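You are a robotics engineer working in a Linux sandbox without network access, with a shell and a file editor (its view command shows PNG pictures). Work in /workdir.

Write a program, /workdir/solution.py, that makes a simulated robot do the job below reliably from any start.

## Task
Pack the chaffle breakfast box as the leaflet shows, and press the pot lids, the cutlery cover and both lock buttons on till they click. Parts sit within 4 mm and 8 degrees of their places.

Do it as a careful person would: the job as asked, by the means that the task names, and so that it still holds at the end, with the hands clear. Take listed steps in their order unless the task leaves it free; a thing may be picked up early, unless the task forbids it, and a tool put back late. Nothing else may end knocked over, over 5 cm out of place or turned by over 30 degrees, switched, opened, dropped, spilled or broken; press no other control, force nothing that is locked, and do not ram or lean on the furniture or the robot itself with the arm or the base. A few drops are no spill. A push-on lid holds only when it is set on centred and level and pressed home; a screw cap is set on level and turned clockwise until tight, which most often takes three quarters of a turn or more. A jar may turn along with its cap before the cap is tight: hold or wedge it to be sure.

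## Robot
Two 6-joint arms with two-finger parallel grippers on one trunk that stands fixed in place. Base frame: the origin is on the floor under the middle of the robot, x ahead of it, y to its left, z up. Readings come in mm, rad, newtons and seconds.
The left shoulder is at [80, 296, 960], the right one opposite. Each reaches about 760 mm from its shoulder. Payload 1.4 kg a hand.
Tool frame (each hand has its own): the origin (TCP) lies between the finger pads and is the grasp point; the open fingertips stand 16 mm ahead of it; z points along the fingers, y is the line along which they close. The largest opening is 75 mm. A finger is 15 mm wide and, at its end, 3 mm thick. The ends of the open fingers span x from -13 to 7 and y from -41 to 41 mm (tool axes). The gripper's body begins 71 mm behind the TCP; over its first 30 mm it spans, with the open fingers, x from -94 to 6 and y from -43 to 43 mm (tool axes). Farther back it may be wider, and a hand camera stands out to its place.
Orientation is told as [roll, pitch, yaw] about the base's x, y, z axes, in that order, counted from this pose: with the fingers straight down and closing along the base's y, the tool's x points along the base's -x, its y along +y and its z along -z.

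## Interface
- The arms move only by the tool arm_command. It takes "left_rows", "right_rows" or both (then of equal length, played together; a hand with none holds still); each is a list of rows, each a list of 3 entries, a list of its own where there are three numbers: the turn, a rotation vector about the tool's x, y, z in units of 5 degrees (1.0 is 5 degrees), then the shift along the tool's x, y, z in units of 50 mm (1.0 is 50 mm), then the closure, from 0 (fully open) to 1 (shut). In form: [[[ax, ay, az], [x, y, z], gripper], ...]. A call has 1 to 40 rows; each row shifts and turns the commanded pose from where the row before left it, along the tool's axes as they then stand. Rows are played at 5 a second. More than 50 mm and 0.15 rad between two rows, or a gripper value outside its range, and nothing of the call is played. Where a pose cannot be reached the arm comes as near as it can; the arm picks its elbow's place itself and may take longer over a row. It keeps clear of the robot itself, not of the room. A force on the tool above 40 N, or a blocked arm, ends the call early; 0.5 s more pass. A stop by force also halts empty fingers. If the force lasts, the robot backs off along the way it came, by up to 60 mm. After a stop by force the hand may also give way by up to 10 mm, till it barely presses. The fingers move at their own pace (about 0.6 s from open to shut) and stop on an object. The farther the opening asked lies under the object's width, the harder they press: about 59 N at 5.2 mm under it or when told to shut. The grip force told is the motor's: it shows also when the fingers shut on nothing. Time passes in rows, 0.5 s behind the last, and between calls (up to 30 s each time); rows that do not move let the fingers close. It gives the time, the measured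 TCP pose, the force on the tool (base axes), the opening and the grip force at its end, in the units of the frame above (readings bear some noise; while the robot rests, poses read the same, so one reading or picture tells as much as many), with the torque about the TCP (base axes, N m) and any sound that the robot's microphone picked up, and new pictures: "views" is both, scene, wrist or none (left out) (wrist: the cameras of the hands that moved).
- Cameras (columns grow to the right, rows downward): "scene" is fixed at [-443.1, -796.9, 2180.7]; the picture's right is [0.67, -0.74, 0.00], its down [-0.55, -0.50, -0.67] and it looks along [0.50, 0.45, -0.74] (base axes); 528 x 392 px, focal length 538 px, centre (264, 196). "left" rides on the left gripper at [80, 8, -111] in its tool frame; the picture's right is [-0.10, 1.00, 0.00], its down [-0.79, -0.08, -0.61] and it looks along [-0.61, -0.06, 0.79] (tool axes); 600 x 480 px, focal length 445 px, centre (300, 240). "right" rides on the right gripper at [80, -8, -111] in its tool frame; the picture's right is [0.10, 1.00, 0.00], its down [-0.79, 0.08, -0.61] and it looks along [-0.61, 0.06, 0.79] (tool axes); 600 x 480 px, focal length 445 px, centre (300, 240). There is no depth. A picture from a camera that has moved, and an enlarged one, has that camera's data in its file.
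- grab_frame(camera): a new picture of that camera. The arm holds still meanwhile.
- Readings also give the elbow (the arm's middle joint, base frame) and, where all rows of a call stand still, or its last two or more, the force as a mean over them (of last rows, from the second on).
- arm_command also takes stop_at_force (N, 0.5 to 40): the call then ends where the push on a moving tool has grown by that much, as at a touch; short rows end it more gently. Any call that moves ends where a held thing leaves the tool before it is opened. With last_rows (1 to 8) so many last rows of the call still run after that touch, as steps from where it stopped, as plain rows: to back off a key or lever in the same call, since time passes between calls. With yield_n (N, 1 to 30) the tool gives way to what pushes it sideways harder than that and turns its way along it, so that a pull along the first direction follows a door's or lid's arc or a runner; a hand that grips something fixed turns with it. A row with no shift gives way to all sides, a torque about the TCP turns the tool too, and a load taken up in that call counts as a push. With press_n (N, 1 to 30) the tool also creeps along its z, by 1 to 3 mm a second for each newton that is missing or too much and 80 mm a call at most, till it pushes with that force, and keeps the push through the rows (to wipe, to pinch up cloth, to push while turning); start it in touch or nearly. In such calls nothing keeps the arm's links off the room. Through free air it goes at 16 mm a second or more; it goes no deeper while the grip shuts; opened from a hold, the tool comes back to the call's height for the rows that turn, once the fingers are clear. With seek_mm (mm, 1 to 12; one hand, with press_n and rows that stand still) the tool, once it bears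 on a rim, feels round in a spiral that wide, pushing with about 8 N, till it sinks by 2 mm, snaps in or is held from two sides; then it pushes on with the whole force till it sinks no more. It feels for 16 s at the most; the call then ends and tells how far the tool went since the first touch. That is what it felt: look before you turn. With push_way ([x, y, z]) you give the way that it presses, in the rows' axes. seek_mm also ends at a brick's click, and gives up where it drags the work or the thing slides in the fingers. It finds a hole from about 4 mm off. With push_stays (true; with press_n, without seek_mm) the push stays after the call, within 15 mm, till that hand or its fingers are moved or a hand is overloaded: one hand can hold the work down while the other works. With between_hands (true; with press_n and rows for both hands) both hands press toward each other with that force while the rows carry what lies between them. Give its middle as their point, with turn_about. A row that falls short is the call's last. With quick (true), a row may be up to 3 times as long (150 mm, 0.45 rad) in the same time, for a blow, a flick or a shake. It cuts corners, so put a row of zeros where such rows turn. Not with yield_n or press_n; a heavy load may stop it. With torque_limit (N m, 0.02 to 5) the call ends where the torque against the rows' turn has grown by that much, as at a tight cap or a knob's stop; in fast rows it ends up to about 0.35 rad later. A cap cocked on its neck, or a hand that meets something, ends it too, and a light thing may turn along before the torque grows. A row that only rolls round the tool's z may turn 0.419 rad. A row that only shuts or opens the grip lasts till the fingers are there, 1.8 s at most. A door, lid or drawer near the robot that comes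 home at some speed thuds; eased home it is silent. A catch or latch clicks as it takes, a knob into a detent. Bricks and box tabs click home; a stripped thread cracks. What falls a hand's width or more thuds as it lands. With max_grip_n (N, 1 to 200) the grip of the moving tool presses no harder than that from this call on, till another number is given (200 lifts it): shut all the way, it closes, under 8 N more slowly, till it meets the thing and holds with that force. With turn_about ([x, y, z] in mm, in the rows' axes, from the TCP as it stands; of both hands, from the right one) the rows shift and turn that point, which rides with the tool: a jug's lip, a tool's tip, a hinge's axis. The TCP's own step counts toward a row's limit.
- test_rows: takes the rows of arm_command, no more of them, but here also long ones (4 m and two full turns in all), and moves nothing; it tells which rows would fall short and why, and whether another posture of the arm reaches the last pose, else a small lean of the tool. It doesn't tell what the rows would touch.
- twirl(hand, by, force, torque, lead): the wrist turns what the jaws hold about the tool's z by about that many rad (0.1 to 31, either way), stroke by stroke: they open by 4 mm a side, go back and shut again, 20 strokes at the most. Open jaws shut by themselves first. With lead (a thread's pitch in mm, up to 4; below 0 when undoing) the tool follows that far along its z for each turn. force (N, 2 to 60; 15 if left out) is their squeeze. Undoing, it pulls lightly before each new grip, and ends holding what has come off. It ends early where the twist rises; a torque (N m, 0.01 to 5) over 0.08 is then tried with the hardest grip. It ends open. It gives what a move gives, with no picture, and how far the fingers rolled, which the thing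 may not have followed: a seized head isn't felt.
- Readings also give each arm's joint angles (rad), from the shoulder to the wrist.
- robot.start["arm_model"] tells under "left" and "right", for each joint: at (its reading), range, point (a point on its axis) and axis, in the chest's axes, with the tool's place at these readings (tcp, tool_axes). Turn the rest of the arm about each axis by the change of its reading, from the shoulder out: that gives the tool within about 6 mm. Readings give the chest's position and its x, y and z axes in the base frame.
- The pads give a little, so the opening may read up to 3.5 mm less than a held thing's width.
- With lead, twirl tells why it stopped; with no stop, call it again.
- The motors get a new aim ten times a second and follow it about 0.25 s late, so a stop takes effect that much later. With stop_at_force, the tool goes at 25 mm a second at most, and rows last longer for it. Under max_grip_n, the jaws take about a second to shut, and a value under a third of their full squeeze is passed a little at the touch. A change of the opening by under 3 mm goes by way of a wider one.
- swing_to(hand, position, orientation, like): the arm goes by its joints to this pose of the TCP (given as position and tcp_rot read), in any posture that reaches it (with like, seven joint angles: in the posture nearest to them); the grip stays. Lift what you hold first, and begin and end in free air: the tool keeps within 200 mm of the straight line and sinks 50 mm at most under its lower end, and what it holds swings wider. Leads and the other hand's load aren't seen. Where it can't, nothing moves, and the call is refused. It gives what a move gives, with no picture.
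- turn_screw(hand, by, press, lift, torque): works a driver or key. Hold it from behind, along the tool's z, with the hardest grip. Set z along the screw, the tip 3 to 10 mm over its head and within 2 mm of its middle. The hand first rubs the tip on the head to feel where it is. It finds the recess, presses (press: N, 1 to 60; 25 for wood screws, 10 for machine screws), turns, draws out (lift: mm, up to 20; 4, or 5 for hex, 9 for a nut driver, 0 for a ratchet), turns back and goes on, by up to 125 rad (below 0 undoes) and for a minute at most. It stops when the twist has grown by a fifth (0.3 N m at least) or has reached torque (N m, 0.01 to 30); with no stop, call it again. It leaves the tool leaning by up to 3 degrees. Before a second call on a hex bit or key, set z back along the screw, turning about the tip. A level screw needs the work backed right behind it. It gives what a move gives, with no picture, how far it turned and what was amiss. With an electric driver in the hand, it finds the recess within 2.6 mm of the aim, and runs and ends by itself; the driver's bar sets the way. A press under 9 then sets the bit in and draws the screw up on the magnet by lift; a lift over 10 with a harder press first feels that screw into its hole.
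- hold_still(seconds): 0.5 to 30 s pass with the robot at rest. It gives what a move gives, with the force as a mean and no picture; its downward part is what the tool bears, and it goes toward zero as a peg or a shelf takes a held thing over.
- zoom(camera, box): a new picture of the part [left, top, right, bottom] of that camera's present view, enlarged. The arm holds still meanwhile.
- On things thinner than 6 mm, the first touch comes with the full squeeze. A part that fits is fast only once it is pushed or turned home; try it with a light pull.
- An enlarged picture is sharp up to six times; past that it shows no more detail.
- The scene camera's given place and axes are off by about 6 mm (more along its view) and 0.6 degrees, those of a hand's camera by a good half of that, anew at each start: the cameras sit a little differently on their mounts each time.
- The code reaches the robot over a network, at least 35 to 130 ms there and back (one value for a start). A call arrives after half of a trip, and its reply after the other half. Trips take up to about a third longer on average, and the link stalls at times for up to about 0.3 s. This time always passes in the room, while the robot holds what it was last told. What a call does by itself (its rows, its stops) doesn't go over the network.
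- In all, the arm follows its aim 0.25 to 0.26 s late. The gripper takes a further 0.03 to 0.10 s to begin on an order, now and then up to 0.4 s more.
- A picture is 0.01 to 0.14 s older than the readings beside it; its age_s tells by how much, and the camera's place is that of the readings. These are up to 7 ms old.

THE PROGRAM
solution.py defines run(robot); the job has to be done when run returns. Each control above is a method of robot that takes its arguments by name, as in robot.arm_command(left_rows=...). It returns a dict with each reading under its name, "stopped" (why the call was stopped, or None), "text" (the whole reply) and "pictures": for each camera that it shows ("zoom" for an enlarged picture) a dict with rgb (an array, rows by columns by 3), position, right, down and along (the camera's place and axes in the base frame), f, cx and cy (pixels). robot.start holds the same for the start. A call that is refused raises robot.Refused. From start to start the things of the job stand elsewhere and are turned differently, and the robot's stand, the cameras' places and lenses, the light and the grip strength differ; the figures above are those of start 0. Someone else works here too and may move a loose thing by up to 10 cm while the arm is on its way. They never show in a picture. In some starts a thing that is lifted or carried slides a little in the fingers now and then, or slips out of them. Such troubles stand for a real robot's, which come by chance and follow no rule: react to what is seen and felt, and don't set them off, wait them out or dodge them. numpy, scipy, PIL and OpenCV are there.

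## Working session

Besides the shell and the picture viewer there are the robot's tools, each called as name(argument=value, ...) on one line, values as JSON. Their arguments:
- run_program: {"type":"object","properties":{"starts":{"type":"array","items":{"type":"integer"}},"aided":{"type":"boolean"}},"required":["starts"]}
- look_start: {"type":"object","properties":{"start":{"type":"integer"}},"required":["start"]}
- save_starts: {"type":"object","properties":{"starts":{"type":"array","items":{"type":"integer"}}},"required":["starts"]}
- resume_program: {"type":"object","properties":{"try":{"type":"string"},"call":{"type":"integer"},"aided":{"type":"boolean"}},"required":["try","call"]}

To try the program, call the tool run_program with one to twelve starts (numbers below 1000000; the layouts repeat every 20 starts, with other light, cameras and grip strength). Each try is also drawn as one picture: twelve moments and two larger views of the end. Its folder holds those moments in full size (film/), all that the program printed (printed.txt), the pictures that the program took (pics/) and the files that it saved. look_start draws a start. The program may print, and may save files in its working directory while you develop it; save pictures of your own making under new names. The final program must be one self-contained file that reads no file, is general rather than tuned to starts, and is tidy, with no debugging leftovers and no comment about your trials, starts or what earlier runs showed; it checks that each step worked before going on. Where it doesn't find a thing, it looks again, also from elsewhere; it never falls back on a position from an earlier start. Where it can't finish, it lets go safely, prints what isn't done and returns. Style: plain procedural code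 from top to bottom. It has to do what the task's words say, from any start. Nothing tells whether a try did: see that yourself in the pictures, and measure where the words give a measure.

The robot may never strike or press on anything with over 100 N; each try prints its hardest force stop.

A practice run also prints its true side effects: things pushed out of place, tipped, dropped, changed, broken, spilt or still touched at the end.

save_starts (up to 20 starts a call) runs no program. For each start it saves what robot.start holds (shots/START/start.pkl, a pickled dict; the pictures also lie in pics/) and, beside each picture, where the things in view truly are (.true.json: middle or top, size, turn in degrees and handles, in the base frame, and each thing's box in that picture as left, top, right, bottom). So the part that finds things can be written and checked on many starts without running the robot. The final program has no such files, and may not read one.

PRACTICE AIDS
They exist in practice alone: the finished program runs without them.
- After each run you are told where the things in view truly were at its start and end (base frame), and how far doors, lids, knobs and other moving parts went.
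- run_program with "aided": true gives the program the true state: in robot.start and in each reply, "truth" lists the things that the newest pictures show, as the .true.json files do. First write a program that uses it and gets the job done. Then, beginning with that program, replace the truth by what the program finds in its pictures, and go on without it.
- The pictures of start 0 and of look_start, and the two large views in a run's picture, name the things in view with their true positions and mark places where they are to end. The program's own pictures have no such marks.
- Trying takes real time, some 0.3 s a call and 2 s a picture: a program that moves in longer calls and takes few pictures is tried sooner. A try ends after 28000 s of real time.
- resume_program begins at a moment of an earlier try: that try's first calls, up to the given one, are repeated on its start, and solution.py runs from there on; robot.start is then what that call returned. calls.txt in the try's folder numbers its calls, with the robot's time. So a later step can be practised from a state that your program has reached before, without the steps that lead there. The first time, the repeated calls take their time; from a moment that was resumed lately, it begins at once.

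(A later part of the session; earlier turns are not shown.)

```bash
cd /workdir; ls; ls src dev; wc -l src/*; cat solution.py
```

```text
dev
pics
runs
shots
solution.py
src
start0
dev:
__pycache__
build.py
col0.py
col1.py
core.py
fake.py
geo.py
geo2.py
geo3.pkl
geo3.py
geo3b.pkl
geo3c.pkl
ident0.py
ident1.py
k.py
kin0.py
lag.py
lay.py
mont.py
sfm.py
sfm1.pkl
sfm3.pkl
sfm4.pkl
sfm7.pkl
sfm8.pkl
t1.py
t2.py
t3.py
u.py
v0.py

src:
a_geometry.py
b_models.py
c_arm.py
d_space.py
e_vision.py
f_looking.py
  131 src/a_geometry.py
   56 src/b_models.py
  212 src/c_arm.py
  175 src/d_space.py
  307 src/e_vision.py
  137 src/f_looking.py
 1018 total
import sys; sys.path.insert(0,'/workdir/dev')
from u import *
def run(robot):
    record(); t0=time.time()
    begin(robot); WORLD['tag']='find'
    find_box(); WORLD['tag']='cal'; print('found',len(LOG),WORLD['t'])
    for h in ('right','left'):
        calibrate_arm(h); travel(h,home(h))
    print('cal',len(LOG),WORLD['t']); show_cal()
    y=WORLD['box']['pose'][1,3]; WORLD['tag']='survey'
    V=survey((260,y-520),(830,y+600)); print('survey',len(V),WORLD['t'],'real',time.time()-t0,'cpu',time.process_time())
    save_state()
```

```bash
cd /workdir; cat src/a_geometry.py src/b_models.py src/c_arm.py
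```

```text
"""Packs the chaffle breakfast box.

Lengths are in mm and poses are 4 x 4 matrices in the base frame. The box serves to calibrate
both arms. Parts are found by colour and tracked by their outlines; every pick and every
placing is planned against a height map of the table and checked in new pictures.
"""
import itertools

import cv2
import numpy as np
from scipy.spatial import ConvexHull
from scipy.spatial.transform import Rotation

DEG = np.pi / 180
RANDOM = np.random.default_rng(0)


class Setback(Exception):
    """A step did not work and has to be tried anew."""


# ---------------------------------------------------------------- poses

def shift(x=0., y=0., z=0.):
    p = np.stack(np.broadcast_arrays(x, y, z), -1)
    M = np.tile(np.eye(4), p.shape[:-1] + (1, 1))
    M[..., :3, 3] = p
    return M


def about(axis, angle):
    i, j = (axis + 1) % 3, (axis + 2) % 3
    M = np.tile(np.eye(4), np.shape(angle) + (1, 1))
    M[..., i, i] = M[..., j, j] = np.cos(angle)
    M[..., j, i] = np.sin(angle)
    M[..., i, j] = -M[..., j, i]
    return M


def screw(v):
    """The pose for a shift v[:3] and a rotation vector v[3:]."""
    v = np.array(v, float)
    M = shift(v[..., 0], v[..., 1], v[..., 2])
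    M[..., :3, :3] = Rotation.from_rotvec(v[..., 3:]).as_matrix()
    return M


def unscrew(M):
    return np.concatenate([M[..., :3, 3], Rotation.from_matrix(M[..., :3, :3]).as_rotvec()], -1)


def inverse(M):
    out = M.copy()
    out[..., :3, :3] = np.swapaxes(M[..., :3, :3], -1, -2)
    out[..., :3, 3:] = -out[..., :3, :3] @ M[..., :3, 3:]
    return out


def apply(M, points):
    return np.asarray(points, float) @ np.swapaxes(M[..., :3, :3], -1, -2) + M[..., None, :3, 3]


def adjoint(M):
    R = M[:3, :3]
    return np.block([[R, np.cross(M[:3, 3], R.T).T], [np.zeros((3, 3)), R]])


def norm(v):
    return np.linalg.norm(v, axis=-1)


def unit(v):
    return v / (norm(v)[..., None] + 1e-12)


def heading(M):
    return np.arctan2(M[..., 1, 0], M[..., 0, 0])


def weights(*sigmas):
    """The information matrix for three shifts (mm) and three turns (degrees)."""
    return np.diag(1 / (np.array(sigmas) * [1, 1, 1, DEG, DEG, DEG]) ** 2)


# ---------------------------------------------------------------- convex shapes

def block(x0, x1, y0, y1, z0, z1):
    return np.array(list(itertools.product((x0, x1), (y0, y1), (z0, z1))), float)


def disc(r, heights, x=0., y=0., n=32):
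    a = np.arange(n) * 2 * np.pi / n
    return np.vstack([np.c_[x + r * np.cos(a), y + r * np.sin(a), np.full(n, z)] for z in heights])


def rounded(a, b, r, heights):
    t = np.linspace(0, np.pi / 2, 4)
    return np.vstack([np.c_[sx * (a - r + r * np.cos(t)), sy * (b - r + r * np.sin(t)), np.full(4, z)]
                      for sx in (1, -1) for sy in (1, -1) for z in heights])


def solid(corners, grow=0.):
    """The bounding planes and the corners of a convex body."""
    planes = np.unique(np.round(ConvexHull(corners).equations, 4), axis=0)
    return planes - [0, 0, 0, grow], corners


def moved(M, solids):
    back = inverse(M)
    return [(planes @ back, apply(M, corners)) for planes, corners in solids]


def hidden(points, eye, solids):
    """Which points the solids hide from the eye."""
    if not len(points):
        return np.zeros(0, bool)
    length = norm(eye - points)
    rays = (eye - points) / length[:, None]
    ends = np.c_[np.vstack([points.min(0), points.max(0), eye])]
    low, high = ends.min(0) - 12, ends.max(0) + 12
    near = [planes for planes, corners in solids if (corners.max(0) > low).all() and (corners.min(0) < high).all()]
    if not near:
        return np.zeros(len(points), bool)
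    starts = np.cumsum([0] + [len(p) for p in near[:-1]])
    planes = np.vstack(near)
    slope = planes[:, :3] @ rays.T
    t = -(planes[:, :3] @ points.T + planes[:, 3:]) / np.where(abs(slope) < 1e-9, 1e-9, slope)
    enter = np.maximum.reduceat(np.where(slope <= -1e-9, t, 0.6), starts)
    leave = np.minimum.reduceat(np.where(slope > -1e-9, t, length), starts)
    return (np.minimum(leave, length) > np.maximum(enter, 0.6)).any(0)


# ---------------------------------------------------------------- what the parts look like

# Hue (degrees) and strength are measured from the table's own colour; brightness is on a log scale.
COLOURS = {      # hue from, to; strength from, to; brightness from
    'table': (-360, 720, -1, 0.085, 3.9), 'white': (5, 110, 0.115, 0.45, 4.5), 'green': (85, 135, 0.4, 9, 0),
    'teal': (150, 190, 0.3, 9, 0), 'blue': (190, 235, 0.3, 9, 0), 'pale blue': (180, 250, 0.09, 0.4, 4.3),
    'yellow': (66, 90, 0.9, 9, 0), 'orange': (42, 66, 1.1, 9, 0), 'golden': (48, 68, 0.8, 1.4, 0),
    'brown': (22, 44, 0.5, 1.15, 0), 'red': (-8, 20, 0.6, 9, 0)}


def kind(colour, pieces, outlines=None, **more):
    """A part of convex pieces, each of corners and a radius that rounds it, standing on its origin."""
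    ball = np.vstack([np.eye(3), -np.eye(3)])
    hull = np.vstack([corners if r < 0.6 else (corners[:, None] + ball * r).reshape(-1, 3) for corners, r in pieces])
    hull = hull[ConvexHull(hull).vertices]
    directions = unit(np.array([d for d in itertools.product((-3, -1, 0, 1, 3), repeat=3) if any(d)], float))
    size = np.ptp(hull, axis=0)
    few = hull[np.unique((hull @ (directions / size).T).argmax(0))]
    cloud = np.vstack([few] + [(few + np.roll(few, k, 0)) / 2 for k in (1, 3)])
    return dict(colour=colour, solids=[solid(corners, r - 0.3) for corners, r in pieces], hull=few, cloud=cloud,
                outlines=outlines or [(corners, r, colour) for corners, r in pieces], size=size,
                middle=(hull.min(0) + hull.max(0)) / 2, **more)


def slot(x, y, length, gap, thick, top):
    """Two ribs with chamfered tops, running along x."""
    section = [(gap / 2, 3), (gap / 2 + thick, 3), (gap / 2 + thick, top), (gap / 2 + thick - 0.4, top), (gap / 2, top - 3.7)]
    return [np.array([(x + e * length / 2, y + s * v, z) for e in (1, -1) for v, z in section]) for s in (1, -1)]


FLOOR, RIM = 3., 61.3
CHAFFLE_ROWS, SAUSAGE_ROWS, RINGS, PINS = (26, -2, -30, -58), (-28, -62), (29.6, 81.7), (-123.6, 123.6)


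def box_kind():
    a, b, wall = 111.5, 83., 2.5
    ribs = [rib for y in CHAFFLE_ROWS for rib in slot(-55.3, y, 50.3, 15.5, 2.4, 18)]
    ribs += [rib for y in SAUSAGE_ROWS for rib in slot(55.6, y, 40, 22.1, 2.4, 12)]
    for s, y in ((-1, 48), (1, -5)):
        ribs += slot(s * 17.2, y, 17.6, 4, 2.9, 18) + slot(s * (a - wall - 3.2), y, 6.4, 4, 2.9, 55.2)
        ribs += [rib[:, [1, 0, 2]] for rib in slot(s * (b - wall - 3.2), 0, 6.4, 4, 2.9, 55.2)]
    tabs = [block(s * (a - 1), s * 133.4, -12.8, 12.8, 54.5, RIM - 1.1) for s in (1, -1)]
    pins = [disc(1.9, (RIM + 0.5, 74.5), x, n=12) for x in PINS]
    shell = rounded(a - 1, b - 1, 6, (1, RIM - 1))
    outlines = [(shell, 1, 'white'), (rounded(a - wall, b - wall, 4, (RIM - 0.5,)), 0, None)]
    outlines += [(disc(23.3, (2.4, 10), x, 38.5), 0, colour) for x, colour in zip(RINGS, ('orange', 'pale blue'))]
    outlines += [(tab, 1, 'white') for tab in tabs] + [(pin, 1, None) for pin in pins] + [(rib, 0, None) for rib in ribs]
    walls = [block(-a + 2, a - 2, s * (b - wall), s * (b - 0.2), 0.5, RIM - 0.5) for s in (1, -1)]
    walls += [block(s * (a - wall), s * (a - 0.2), -b + 2, b - 2, 0.5, RIM - 0.5) for s in (1, -1)]
    pieces = [(c, 0) for c in walls + ribs + [block(-a + 2, a - 2, -b + 2, b - 2, 0.5, 1.8)]] + [(c, 1) for c in tabs + pins]
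    return {**kind('white', pieces, outlines), 'hull': block(-a, a, -b, b, 0, RIM)}


KINDS = {'box': box_kind()}


# ---------------------------------------------------------------- the arms

SIDE = {'left': 1, 'right': -1}
OTHER = {'left': 'right', 'right': 'left'}
LOW = np.array([-2.583, -1.536, 0.42, -1.536, 0.25, -2.059])
HIGH = np.array([3.019, 2.059, 3.054, 1.536, 2.89, 2.059])
STICTION = np.array([0.12, 0.4, 0.3, 0.3, 0.25, 0.2]) * DEG
BACKLASH = np.array([0.12, 0.05, 0.05, 0.05, 0.05, 0.05]) * DEG
STIFFNESS = np.array([80, 80, 80, 30, 10, 10]) * 1e3
FULL_OPENING = 75.
FINGERTIP = 16.
FINGER = np.array([[16, -6, 5, 2.5], [-10, -30, 5.5, 6.5], [-20, -39, 6, 10], [-52, -68, 6, 23.5],
                   [-71, -94, 6, 24]])       # z, least x, greatest x, thickness
ARMS = {}
WORLD = {}


def links(hand, q):
    """The frames of the six joints and of the tool."""
    s, q = SIDE[hand], np.moveaxis(np.asarray(q, float), -1, 0)
    steps = [shift(60, 300 * s, 960) @ about(2, -s * q[0]), shift(20) @ about(1, q[1]),
             shift(z=264) @ about(1, q[2] - np.pi / 2), shift(245, 0, 60) @ about(1, q[3] - np.pi / 2),
             shift(z=-74) @ about(0, s * (q[4] - np.pi / 2)), about(2, s * q[5]),
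             shift(-44, 0, -166.3) @ about(1, np.pi)]
    return list(itertools.accumulate(steps, np.matmul))


def joint_screws(hand, frames):
    """How each joint moves the tool, as six columns of screws in the base frame."""
    s = SIDE[hand]
    axes = np.array([F[:3, k] * sign for F, k, sign in zip(frames, (2, 1, 1, 1, 0, 2), (-s, 1, 1, 1, s, s))])
    return np.c_[np.cross([F[:3, 3] for F in frames[:6]], axes), axes].T


def solve_joints(hand, tool):
    """The joint angles for a tool pose; not a number where it is out of reach."""
    s = SIDE[hand]
    wrist = apply(tool, [[-44, 0, -166.3]])[..., 0, :] - [60, 300 * s, 960]
    swing = np.arctan2(wrist[..., 1], wrist[..., 0])
    M = about(2, -swing) @ tool @ about(1, np.pi)
    pitch = np.arctan2(M[..., 0, 2], M[..., 2, 2])
    out, up = norm(wrist[..., :2]) - 20 + 74 * np.sin(pitch), wrist[..., 2] + 74 * np.cos(pitch)
    upper, fore = 264, np.hypot(245, 60)
    with np.errstate(invalid='ignore'):
        bend = np.arccos((out ** 2 + up ** 2 - upper ** 2 - fore ** 2) / (2 * upper * fore))
    shoulder = np.arctan2(out, up) - np.arctan2(fore * np.sin(bend), upper + fore * np.cos(bend))
    elbow = bend + np.arctan2(60, 245)
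    return np.stack([-s * swing, shoulder, elbow, pitch - shoulder - elbow + np.pi,
                     np.pi / 2 - s * np.arcsin(np.clip(M[..., 1, 2], -1, 1)),
                     s * np.arctan2(M[..., 1, 0], M[..., 1, 1])], -1)


def error_terms(hand, q, slack):
    """What a joint's true angle differs by from its reading: offset, sag, backlash, side of the load."""
    F = links(hand, q)
    p = [M[:3, 3] for M in F]
    centres = np.array([p[0], (p[1] + p[2]) / 2, (p[2] + p[3]) / 2, 0.3 * p[3] + 0.7 * p[4], p[4],
                        apply(F[6], [[-44, 0, -90]])[0]])
    force = np.outer([0, 1.47, 0.98, 0.47, 0.4, 0.55], [0, 0, -9.81e-3])
    load = np.cumsum(np.c_[force, np.cross(centres, force)][::-1], 0)[::-1]
    torque = (load * joint_screws(hand, F).T).sum(1)
    return np.hstack([np.diag(v) for v in (np.ones(6), torque, slack, np.tanh(torque / 0.05))])


def true_joints(hand, q=None):
    arm = ARMS[hand]
    q = arm['q'] if q is None else q
    return q + error_terms(hand, q, arm['slack']) @ arm['errors'][6:]


def read_joints(hand, true):
    """What the joints read when they truly stand at these angles."""
    return true + (true - ARMS[hand]['errors'][6:12]) - true_joints(hand, true - ARMS[hand]['errors'][6:12])


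def tool_pose(hand):
    return links(hand, true_joints(hand))[6]


def joint_room(hand, q):
    """How far true joint angles are from the nearest limit; below zero where they cannot be had."""
    read = q - ARMS[hand]['errors'][6:12]
    room = np.minimum(read - LOW, HIGH - read).min(-1)
    return np.nan_to_num(np.minimum(room, q[..., 2] - LOW[2]), nan=-1.)


def nominal_mount(hand):
    s = SIDE[hand]
    along = unit(np.array([-0.6064, -0.0591 * s, 0.793]))
    down = unit(np.cross(along, [-0.097 * s, 0.9953, 0]))
    M = shift(80.4, 7.8 * s, -111)
    M[:3, :3] = np.c_[np.cross(down, along), down, along]
    return M


def mount(hand):
    return nominal_mount(hand) @ screw(ARMS[hand]['errors'][:6])


def finger_corners(side, rows):
    return np.array([(x, side * y, z) for z, x0, x1, thick in rows for x in (x0, x1) for y in (0, thick)])


FINGER_SOLIDS = {s: [solid(finger_corners(s, rows), 1.5) for rows in (FINGER[:3], FINGER[2:])] for s in (1, -1)}
BODY = [block(-94, 6, -62, 62, -101, -62), block(-74, -14, -30, 30, -200, -101)]
CAMERA = [block(74, 102, -22, 22, -134, -106), block(-14, 76, -6, 6, -130, -112)]
BODY_SOLIDS = [solid(corners, 4) for corners in BODY]
CAMERA_SOLIDS = [solid(corners, 4) for corners in CAMERA]
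LINK_SOLIDS = {1: solid(block(-35, 35, -35, 35, -30, 294)), 2: solid(block(-30, 275, -35, 35, -20, 90)),
               3: solid(block(-35, 35, -35, 35, -100, 30))}


def arm_solids(hand, frames, opening, camera=True):
    parts = BODY_SOLIDS + (CAMERA_SOLIDS if camera else [])
    for s in (1, -1):
        parts = parts + moved(shift(y=s * opening / 2), FINGER_SOLIDS[s])
    return moved(frames[6], parts) + [moved(frames[k], [body])[0] for k, body in LINK_SOLIDS.items() if camera]


def read(reply):
    """Takes over the readings of a reply."""
    for hand, arm in ARMS.items():
        if hand + '_position' in reply:
            M = shift(*reply[hand + '_position'])
            M[:3, :3] = Rotation.from_euler('xyz', reply[hand + '_tcp_rot']).as_matrix()
            q = solve_joints(hand, M @ about(1, np.pi))
            if not q[2] > 0.6:
                q = np.delete(reply[hand + '_joint angles'], 2)
            arm['slack'] = np.clip(arm['slack'] + (q - arm.get('q', q)) / BACKLASH, -1, 1)
            arm.update(q=q, opening=reply[hand + '_opening'], force=np.array(reply[hand + '_wrist_force']))
    return reply


def resync(hand):
    """Sets the commanded pose to the one that is read, so that it is known again."""
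    arm, robot = ARMS[hand], WORLD['robot']
    arm['aim'] = arm['q'].copy()
    M = links(hand, arm['aim'])[6] @ about(1, np.pi)
    try:
        read(robot.swing_to(hand=hand, position=M[:3, 3].tolist(),
                            orientation=Rotation.from_matrix(M[:3, :3]).as_euler('xyz').tolist()))
    except robot.Refused:
        pass


def send(hand, path=(), rest=0, **options):
    """Plays commanded joint angles, one set a row, and then some rows at rest."""
    arm = ARMS[hand]
    path = [arm['aim']] + list(path)
    path = np.array(path + [path[-1]] * rest)
    tools = links(hand, path)[6]
    steps = unscrew(inverse(tools[:-1]) @ tools[1:])
    rows = [[(v[3:] / (5 * DEG)).round(6).tolist(), (v[:3] / 50).round(6).tolist(), arm['closure']] for v in steps]
    for first in range(0, len(rows), 40):
        reply = read(WORLD['robot'].arm_command(**{hand + '_rows': rows[first:first + 40]}, **options))
        arm['aim'] = path[min(first + 40, len(rows))]
        WORLD['heard'] += reply['text'].lower().count('click')
        if reply['stopped'] or 'out of reach' in reply['text']:
            resync(hand)
            raise Setback(f'the {hand} arm stopped: {reply["stopped"] or "out of reach"}')
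    return reply


def in_rows(hand, corners, pace):
    """Cuts a path through joint angles into rows, at a share of the greatest speed."""
    dense = np.vstack([np.linspace(a, b, 25)[1:] for a, b in zip(corners, corners[1:])])
    dense = np.vstack([corners[0], dense])
    tools = links(hand, dense)[6]
    steps = unscrew(inverse(tools[:-1]) @ tools[1:])
    cost = np.max([norm(steps[:, :3]) / 48, norm(steps[:, 3:]) / 0.143, abs(np.diff(dense, axis=0)).max(1) / 0.25], 0)
    done = np.r_[0, np.cumsum(cost + 1e-9)] / pace
    marks = np.linspace(0, done[-1], int(done[-1]) + 2)[1:]
    return np.array([np.interp(marks, done, column) for column in dense.T]).T


def grip(hand, opening, force=200):
    ARMS[hand]['closure'] = float(np.clip(1 - opening / FULL_OPENING, 0, 1))
    send(hand, rest=1, max_grip_n=force)


def straight(hand, start, goal, pieces=6):
    """True joint angles along the straight way between two tool poses."""
    step = unscrew(inverse(start) @ goal)
    return solve_joints(hand, start @ screw(np.linspace(0, 1, pieces + 1)[:, None] * step))


def slide(hand, goal, speed=60., rest=0):
    """Moves the tool straight to a pose (speed in mm/s), with each joint led by its friction."""
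    arm = ARMS[hand]
    way = straight(hand, tool_pose(hand), goal)
    if joint_room(hand, way[1:]).min() < -0.03:
        raise Setback(f'the {hand} arm cannot go straight there')
    way = way + np.linspace(arm['q'] - way[0], read_joints(hand, way[-1]) - way[-1], len(way))
    rows = in_rows(hand, way, min(speed / 240, 0.8))
    lead = STICTION * np.tanh(np.diff(rows, axis=0, prepend=way[:1]) / (0.15 * DEG))
    rows = np.clip(rows + lead + arm['sag'], LOW - [0, 0, 0.06, 0, 0, 0], HIGH)
    send(hand, np.vstack([in_rows(hand, [arm['aim'], rows[0]], 1.), rows[1:]]), rest)
    return lead[-1]


def settle(hand, goal, tolerance=0.7, tries=5, speed=60., point=(0, 0, 0)):
    """Slides to a pose and repeats it until a point that rides with the tool reads there."""
    arm = ARMS[hand]
    for _ in range(tries):
        lead = slide(hand, goal, speed)
        arm['sag'] = np.clip(0.6 * arm['sag'] + 0.4 * (arm['aim'] - lead - arm['q']), -0.6 * DEG, 0.6 * DEG)
        miss = (apply(tool_pose(hand), [point]) - apply(goal, [point]))[0]
        if norm(miss * [1, 1, 0.6]) < tolerance:
            break
    return miss
```

```bash
cd /workdir; cat src/d_space.py src/f_looking.py
```

```text
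# ---------------------------------------------------------------- free space

TABLE = 740.
ORIGIN = np.array([100., -1000.])
MAP_SIZE = (900, 1800)
MARGINS = (1, 2, 4, 7, 12)
PARTS = []


def cells(points):
    ij = (points[..., :2] - ORIGIN).astype(np.int32)
    return np.clip(ij[..., 0], 0, MAP_SIZE[0] - 1), np.clip(ij[..., 1], 0, MAP_SIZE[1] - 1)


def stamp(heights, solids):
    """Raises a height map to the tops of solids."""
    for planes, corners in solids:
        i, j = cells(np.array([corners.min(0) - 10, corners.max(0) + 10]))
        x, y = np.ogrid[i[0]:i[1] + 1, j[0]:j[1] + 1]
        a, b, c, d = planes.T[:, :, None, None].astype(np.float32)
        c = np.where(abs(c) < 1e-4, np.float32(1e-4), c)
        z = -(a * (x + ORIGIN[0] + 0.5).astype(np.float32) + (b * (y + ORIGIN[1] + 0.5) + d).astype(np.float32)) / c
        up = c[:, 0, 0] > 0
        top = z[up].min(0)
        window = heights[i[0]:i[1] + 1, j[0]:j[1] + 1]
        np.maximum(window, np.where(top > z[~up].max(0), top, 0), out=window)


def standing(without=()):
    return [p for p in PARTS if p['pose'] is not None and not p['hand'] and not any(p is w for w in without)]


def relief(without=(), extra=()):
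    """Height maps of all that stands on the table, one for each margin that may be kept from it."""
    things = np.zeros(MAP_SIZE, np.float32)
    for part in standing(without):
        stamp(things, moved(part['pose'], KINDS[part['kind']]['solids']))
    stamp(things, extra)
    return [cv2.dilate(np.maximum(things + 0.5 * m, WORLD['fixtures']), np.ones((2 * m + 1, 2 * m + 1), np.uint8))
            for m in MARGINS]


def finger_cloud(side):
    points = []
    for z in np.r_[16:-8:-2, -8:-72:-4]:
        x0, x1, thick = (np.interp(-z, -FINGER[:, 0], FINGER[:, k]) for k in (1, 2, 3))
        xs = np.linspace(x0, x1, int((x1 - x0) / (4 if z > -8 else 12)) + 2)
        points += [(x, side * y, z) for x in xs for y in (0, thick)]
        points += [(x, side * y, z) for x in (x0, x1) for y in np.arange(4, thick - 2, 4)]
    return np.array(points)


def block_cloud(corners, spacing):
    low, high = corners.min(0), corners.max(0)
    points = np.array(list(itertools.product(*(np.linspace(a, b, int((b - a) / spacing) + 2) for a, b in zip(low, high)))))
    return points[((points == low) | (points == high)).any(1)]


FINGER_CLOUDS = {s: finger_cloud(s) for s in (1, -1)}
BODY_CLOUD = np.vstack([block_cloud(corners, 20) for corners in BODY + CAMERA])


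def fingers(opening):
    return np.vstack([FINGER_CLOUDS[s] + [0, s * opening / 2, 0] for s in (1, -1)])


def above(points, heights):
    return (points[..., 2] - heights[cells(points)]).min(-1)


def clearance(tools, opening, maps):
    """For each tool pose, how many of the margins the hand keeps; 0 where it collides."""
    level = np.zeros(len(tools), int)
    for first in range(0, len(tools), 300):
        some = np.arange(first, min(first + 300, len(tools)))
        some = some[above(apply(tools[some], BODY_CLOUD), maps[3]) > 5]
        points = apply(tools[some], fingers(opening))
        for heights in maps:
            free = above(points, heights) > 0
            some, points = some[free], points[free]
            level[some] += 1
    return level


ARM_BALLS = np.array([(1, 0, 0, z, 45) for z in (0, 90, 180, 264)] + [(2, x, 0, 55, 42) for x in (60, 120, 185, 245)]
                     + [(4, 0, 0, 0, 42), (6, -44, 0, -125, 36), (6, -44, 30, -78, 52), (6, -44, -30, -78, 52),
                        (6, -22, 25, -30, 36), (6, -22, -25, -30, 36), (6, 0, 25, 0, 22), (6, 0, -25, 0, 22),
                        (6, 86, 0, -120, 26), (6, 35, 0, -120, 26)], float)


def balls(hand, q):
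    F = links(hand, q)
    return np.stack([apply(F[int(b[0])], [b[1:4]])[..., 0, :] for b in ARM_BALLS], -2)


def carried(hand):
    """The corners of the part in the hand, in the tool frame."""
    part = ARMS[hand]['part']
    return apply(part['grasp'], KINDS[part['kind']]['cloud']) if part else np.zeros((0, 3))


def arm_gap(hand, q, other_q=None):
    """The distance between the arms, with what they hold, for each set of joint angles."""
    clouds = []
    for h, angles in ((hand, q), (OTHER[hand], true_joints(OTHER[hand]) if other_q is None else other_q)):
        load = carried(h)
        load = load[::len(load) // 24 + 1]
        clouds.append((np.concatenate([balls(h, angles), apply(links(h, angles)[6], load)], -2),
                       np.r_[ARM_BALLS[:, 4], np.full(len(load), 15.)]))
    (a, ra), (b, rb) = clouds
    return (norm(a[..., :, None, :] - b[..., None, :, :]) - ra[:, None] - rb).min((-1, -2))


def headroom(hand, q, maps):
    """How far the arm and its load stay above the things on the table."""
    cloud = np.vstack([BODY_CLOUD[::3], fingers(ARMS[hand]['opening'])[::11], carried(hand)])
    wrist = balls(hand, q)[..., 6:9, :] - [0, 0, 40]
    return above(np.concatenate([apply(links(hand, q)[6], cloud), wrist], -2), maps[-1])


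def raised(hand, q, height):
    """Joint angles with the tool lifted, and drawn back where it would be out of reach."""
    tool = links(hand, q)[6]
    inward = unit(np.array([60, 300 * SIDE[hand]]) - tool[:2, 3])
    for back in (0, 10, 25, 50, 90):
        new = solve_joints(hand, shift(*(inward * back), height) @ tool)
        new[3] = min(new[3], HIGH[3] - 0.02 + ARMS[hand]['errors'][9])
        if joint_room(hand, new) > 0:
            return new
    return q


def home(hand):
    s = SIDE[hand]
    return solve_joints(hand, shift(290, 440 * s, 950) @ about(2, 0.55 * s) @ about(1, np.pi - 0.1))


def route(hand, goal, maps, level=False):
    """A way for the joints that passes over everything, or None."""
    start = true_joints(hand)
    ends = np.array([start, goal])
    least, gap = min(10, headroom(hand, ends, maps).min() - 1), min(15, arm_gap(hand, ends).min() - 1)
    ways = [[start, goal]]
    for height in (25, 55, 90, 140):
        a, b = raised(hand, start, height), raised(hand, goal, height)
        ways += [[start, b, goal], [start, a, goal], [start, a, b, goal]]
    ways += [[start, raised(hand, start, 70), home(hand), raised(hand, goal, 70), goal]]
    for way in ways:
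        if level:
            tools = links(hand, way)[6]
            way = np.vstack([start] + [straight(hand, a, b)[1:] for a, b in zip(tools, tools[1:])])
            if joint_room(hand, way[1:]).min() < 0 or abs(np.diff(way, axis=0)).max() > 1:
                continue
        dense = in_rows(hand, way, 0.3)
        if headroom(hand, dense, maps).min() >= least and arm_gap(hand, dense).min() >= gap:
            return way
    return None


def travel(hand, goal, maps=None, pace=1., rest=0):
    """Brings an arm to true joint angles through free air; the other arm makes way if need be."""
    maps = maps or relief()
    part, other = ARMS[hand]['part'], OTHER[hand]
    level = bool(part) and KINDS[part['kind']].get('full', False)
    crowded = arm_gap(hand, goal) < 20 and not ARMS[other]['part']
    way = None if crowded else route(hand, goal, maps, level) or route(hand, goal, maps)
    if way is None and norm(true_joints(other) - home(other)) > 0.1 and norm(goal - home(hand)) > 0:
        travel(other, home(other), maps)
        way = route(hand, goal, maps, level) or route(hand, goal, maps)
    if way is None:
        raise Setback(f'no free way for the {hand} arm')
    way = [ARMS[hand]['aim']] + [read_joints(hand, q) + ARMS[hand]['sag'] for q in way[1:]]
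    send(hand, in_rows(hand, np.clip(way, LOW - [0, 0, 0.06, 0, 0, 0], HIGH), 0.55 * pace if level else pace), rest)


# ---------------------------------------------------------------- choosing where to look from

FOCAL = 445.


def camera_choices(hand, targets, distances, maps, count=1500):
    """Joint angles from which the hand's camera has one of the targets in the free part of its picture."""
    targets = np.reshape(targets, (-1, 3))
    targets = targets[RANDOM.integers(len(targets), size=count)]
    toward = np.arctan2(targets[:, 1] - 300 * SIDE[hand], targets[:, 0] - 60)
    yaw, lean, roll, column, row, distance = RANDOM.uniform([-1, -0.35, -1.7, 230, 80, distances[0]],
                                                            [1, 0.9, 1.7, 370, 190, distances[1]], (count, 6)).T
    tools = about(2, toward + yaw) @ about(1, -lean) @ about(2, roll) @ about(1, np.pi)
    spot = apply(mount(hand), unit(np.c_[column - 300, row - 240, np.full(count, FOCAL)]) * distance[:, None])
    tools[:, :3, 3] = targets - (tools[:, :3, :3] @ spot[..., None])[..., 0]
    q = solve_joints(hand, tools)
    q = q[(joint_room(hand, q) > 0.06) & (q[:, 2] > 0.7) & (tools[:, 0, 3] > 190)]
    return q[headroom(hand, q, maps) > 22]


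def planned_view(hand, q):
    """The view that the camera would have, without a picture."""
    frames = links(hand, q)
    return dict(hand=hand, pose=frames[6] @ mount(hand), f=FOCAL, centre=np.array([299.5, 239.5]), codes=np.empty((480, 600), bool),
                robot=arm_solids(hand, frames, ARMS[hand]['opening'], False))


def in_sight(hand, q, points):
    """Which points lie in the picture beside the fingers, and the rays to them, for each set of joint angles."""
    view = planned_view(hand, home(hand))
    free = np.pad(cv2.erode(1 - paint(view, view['robot']), np.ones((15, 15)))[8:-8, 8:-8], 8)
    cameras = links(hand, q)[6] @ mount(hand)
    u = np.clip(pixels(view, apply(inverse(cameras), points)), 0, [599, 479]).astype(int)
    return free[u[..., 1], u[..., 0]] > 0, points - cameras[:, None, :3, 3]


def effort(hand, q):
    return abs(q - true_joints(hand)).max(-1)


def look_from(hand, choices, maps):
    """A picture from the first of the choices that the arm can get to."""
    for q in choices[:6]:
        try:
            travel(hand, q, maps, rest=1)
            return take(hand)
        except Setback:
            pass
    raise Setback(f'the {hand} camera has no place to look from')


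def find_box():
    """Looks over the table with either hand until the box is seen."""
    maps = relief()
    for y in (-50, -300, 200, -50, -450, 350) * 3:
        hand = 'left' if y + RANDOM.uniform(-150, 150) > 0 else 'right'
        q = camera_choices(hand, (520, y, TABLE), (400, 520), maps)
        around = block(440, 640, y - 200, y + 200, TABLE, TABLE + 60)
        seen, rays = in_sight(hand, q, np.vstack([around, (around + around.mean(0)) / 2]))
        view = look_from(hand, q[np.argsort(-seen.mean(1) + unit(rays)[..., 2].mean(1))], maps)
        fit = search_box(view)
        if fit and fit[2] > 0.58 and fit[3] > 300:
            WORLD['spots'].append(fit[0])
            note_sighting(view, *fit[:2])
            calibrate()
            return
    raise Setback('the box is not to be seen')


def calibrate_arm(hand, wanted=9):
    """Sights the box from postures that differ as much as may be."""
    maps, box, done = relief(), WORLD['box'], [home(hand)]
    for _ in range(2 * wanted):
        if sum(s[0] == hand for s in SIGHTINGS) >= wanted:
            return
        corners = apply(box['pose'], KINDS['box']['hull'])
        q = camera_choices(hand, corners.mean(0), (270, 560), maps, 2500)
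        seen, rays = in_sight(hand, q, corners)
        sight = seen.mean(1) * (unit(rays)[..., 2].mean(1) < -0.5)
        q = q[sight >= min(0.85, np.sort(sight)[-20:][0])]
        novelty = norm((q[:, None] - done) * [1.5, 1, 0.7, 1, 1.3, 0.8]).min(1)
        view = look_from(hand, q[np.argsort(0.25 * effort(hand, q) - novelty)], maps)
        done.append(true_joints(hand))
        fit = track(KINDS['box'], box['pose'], [view], weights(10, 10, 10, 2, 2, 2), (12, 8, 6, 4, 3, 2, 2))
        if fit[2] < 0.58:
            fit = search_box(view, box['pose'])
        if fit[2] < 0.55:
            fit = search_box(view) or fit
        if fit[2] > 0.55 and fit[3] > 200:
            if norm(fit[0][:3, 3] - box['pose'][:3, 3]) > (15 if sum(s[0] == hand for s in SIGHTINGS) > 3 else 70):
                WORLD['spots'].append(fit[0])
            note_sighting(view, *fit[:2])
            calibrate()


def survey(low, high, times=2):
    """Pictures that show each spot of a stretch of the table so many times."""
    maps, views = relief(), []
    x, y = np.meshgrid(np.arange(low[0], high[0], 30), np.arange(low[1], high[1], 30))
    spots = np.c_[x.ravel(), y.ravel(), np.full(x.size, TABLE + 15)]
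    need = np.full(len(spots), float(times))
    for hand in SIDE:
        own = spots[:, 1] * SIDE[hand] > -150
        q = camera_choices(hand, spots[own], (330, 500), maps, 2500) if own.any() else []
        if not len(q):
            continue
        seen, rays = in_sight(hand, q, spots)
        seen = seen * np.clip((620 - norm(rays)) / 120, 0, 1) * np.clip((-unit(rays)[..., 2] - 0.42) / 0.2, 0, 1)
        share = np.where((spots[:, 1] * SIDE[hand] > -40) | (hand == 'right'), 1, 0.1)
        while len(views) < 24:
            gain = np.minimum(seen, need) @ share
            if gain.max() < min(22, 0.12 * len(spots)):
                break
            views.append(look_from(hand, q[np.argsort(-gain / (1 + 0.15 * effort(hand, q)))], maps))
            alike = norm(q - true_joints(hand))
            need = np.maximum(need - seen[alike.argmin()], 0)
            seen[alike < 0.5] = 0
    return views


def begin(robot):
    """Sets up what is known before anything has been seen, and brings both arms home."""
    for known in (ARMS, WORLD, PARTS, SIGHTINGS):
        known.clear()
    for hand in SIDE:
        ARMS[hand] = dict(slack=np.zeros(6), errors=ERROR_MEANS.copy(), casts=[], sag=np.zeros(6), closure=0., part=None)
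    x = ORIGIN[0] + np.arange(MAP_SIZE[0], dtype=np.float32)
    unknown = np.tile(TABLE + np.clip(100 + 2 * (x[:, None] - 620), 100, 300), MAP_SIZE[1])
    WORLD.update(robot=robot, heard=0, spots=[], box=dict(kind='box', pose=None, hand=None), fixtures=unknown.astype(np.float32))
    PARTS.append(WORLD['box'])
    read(robot.start)
    for hand in SIDE:
        resync(hand)
    for hand in SIDE:
        travel(hand, home(hand))
```

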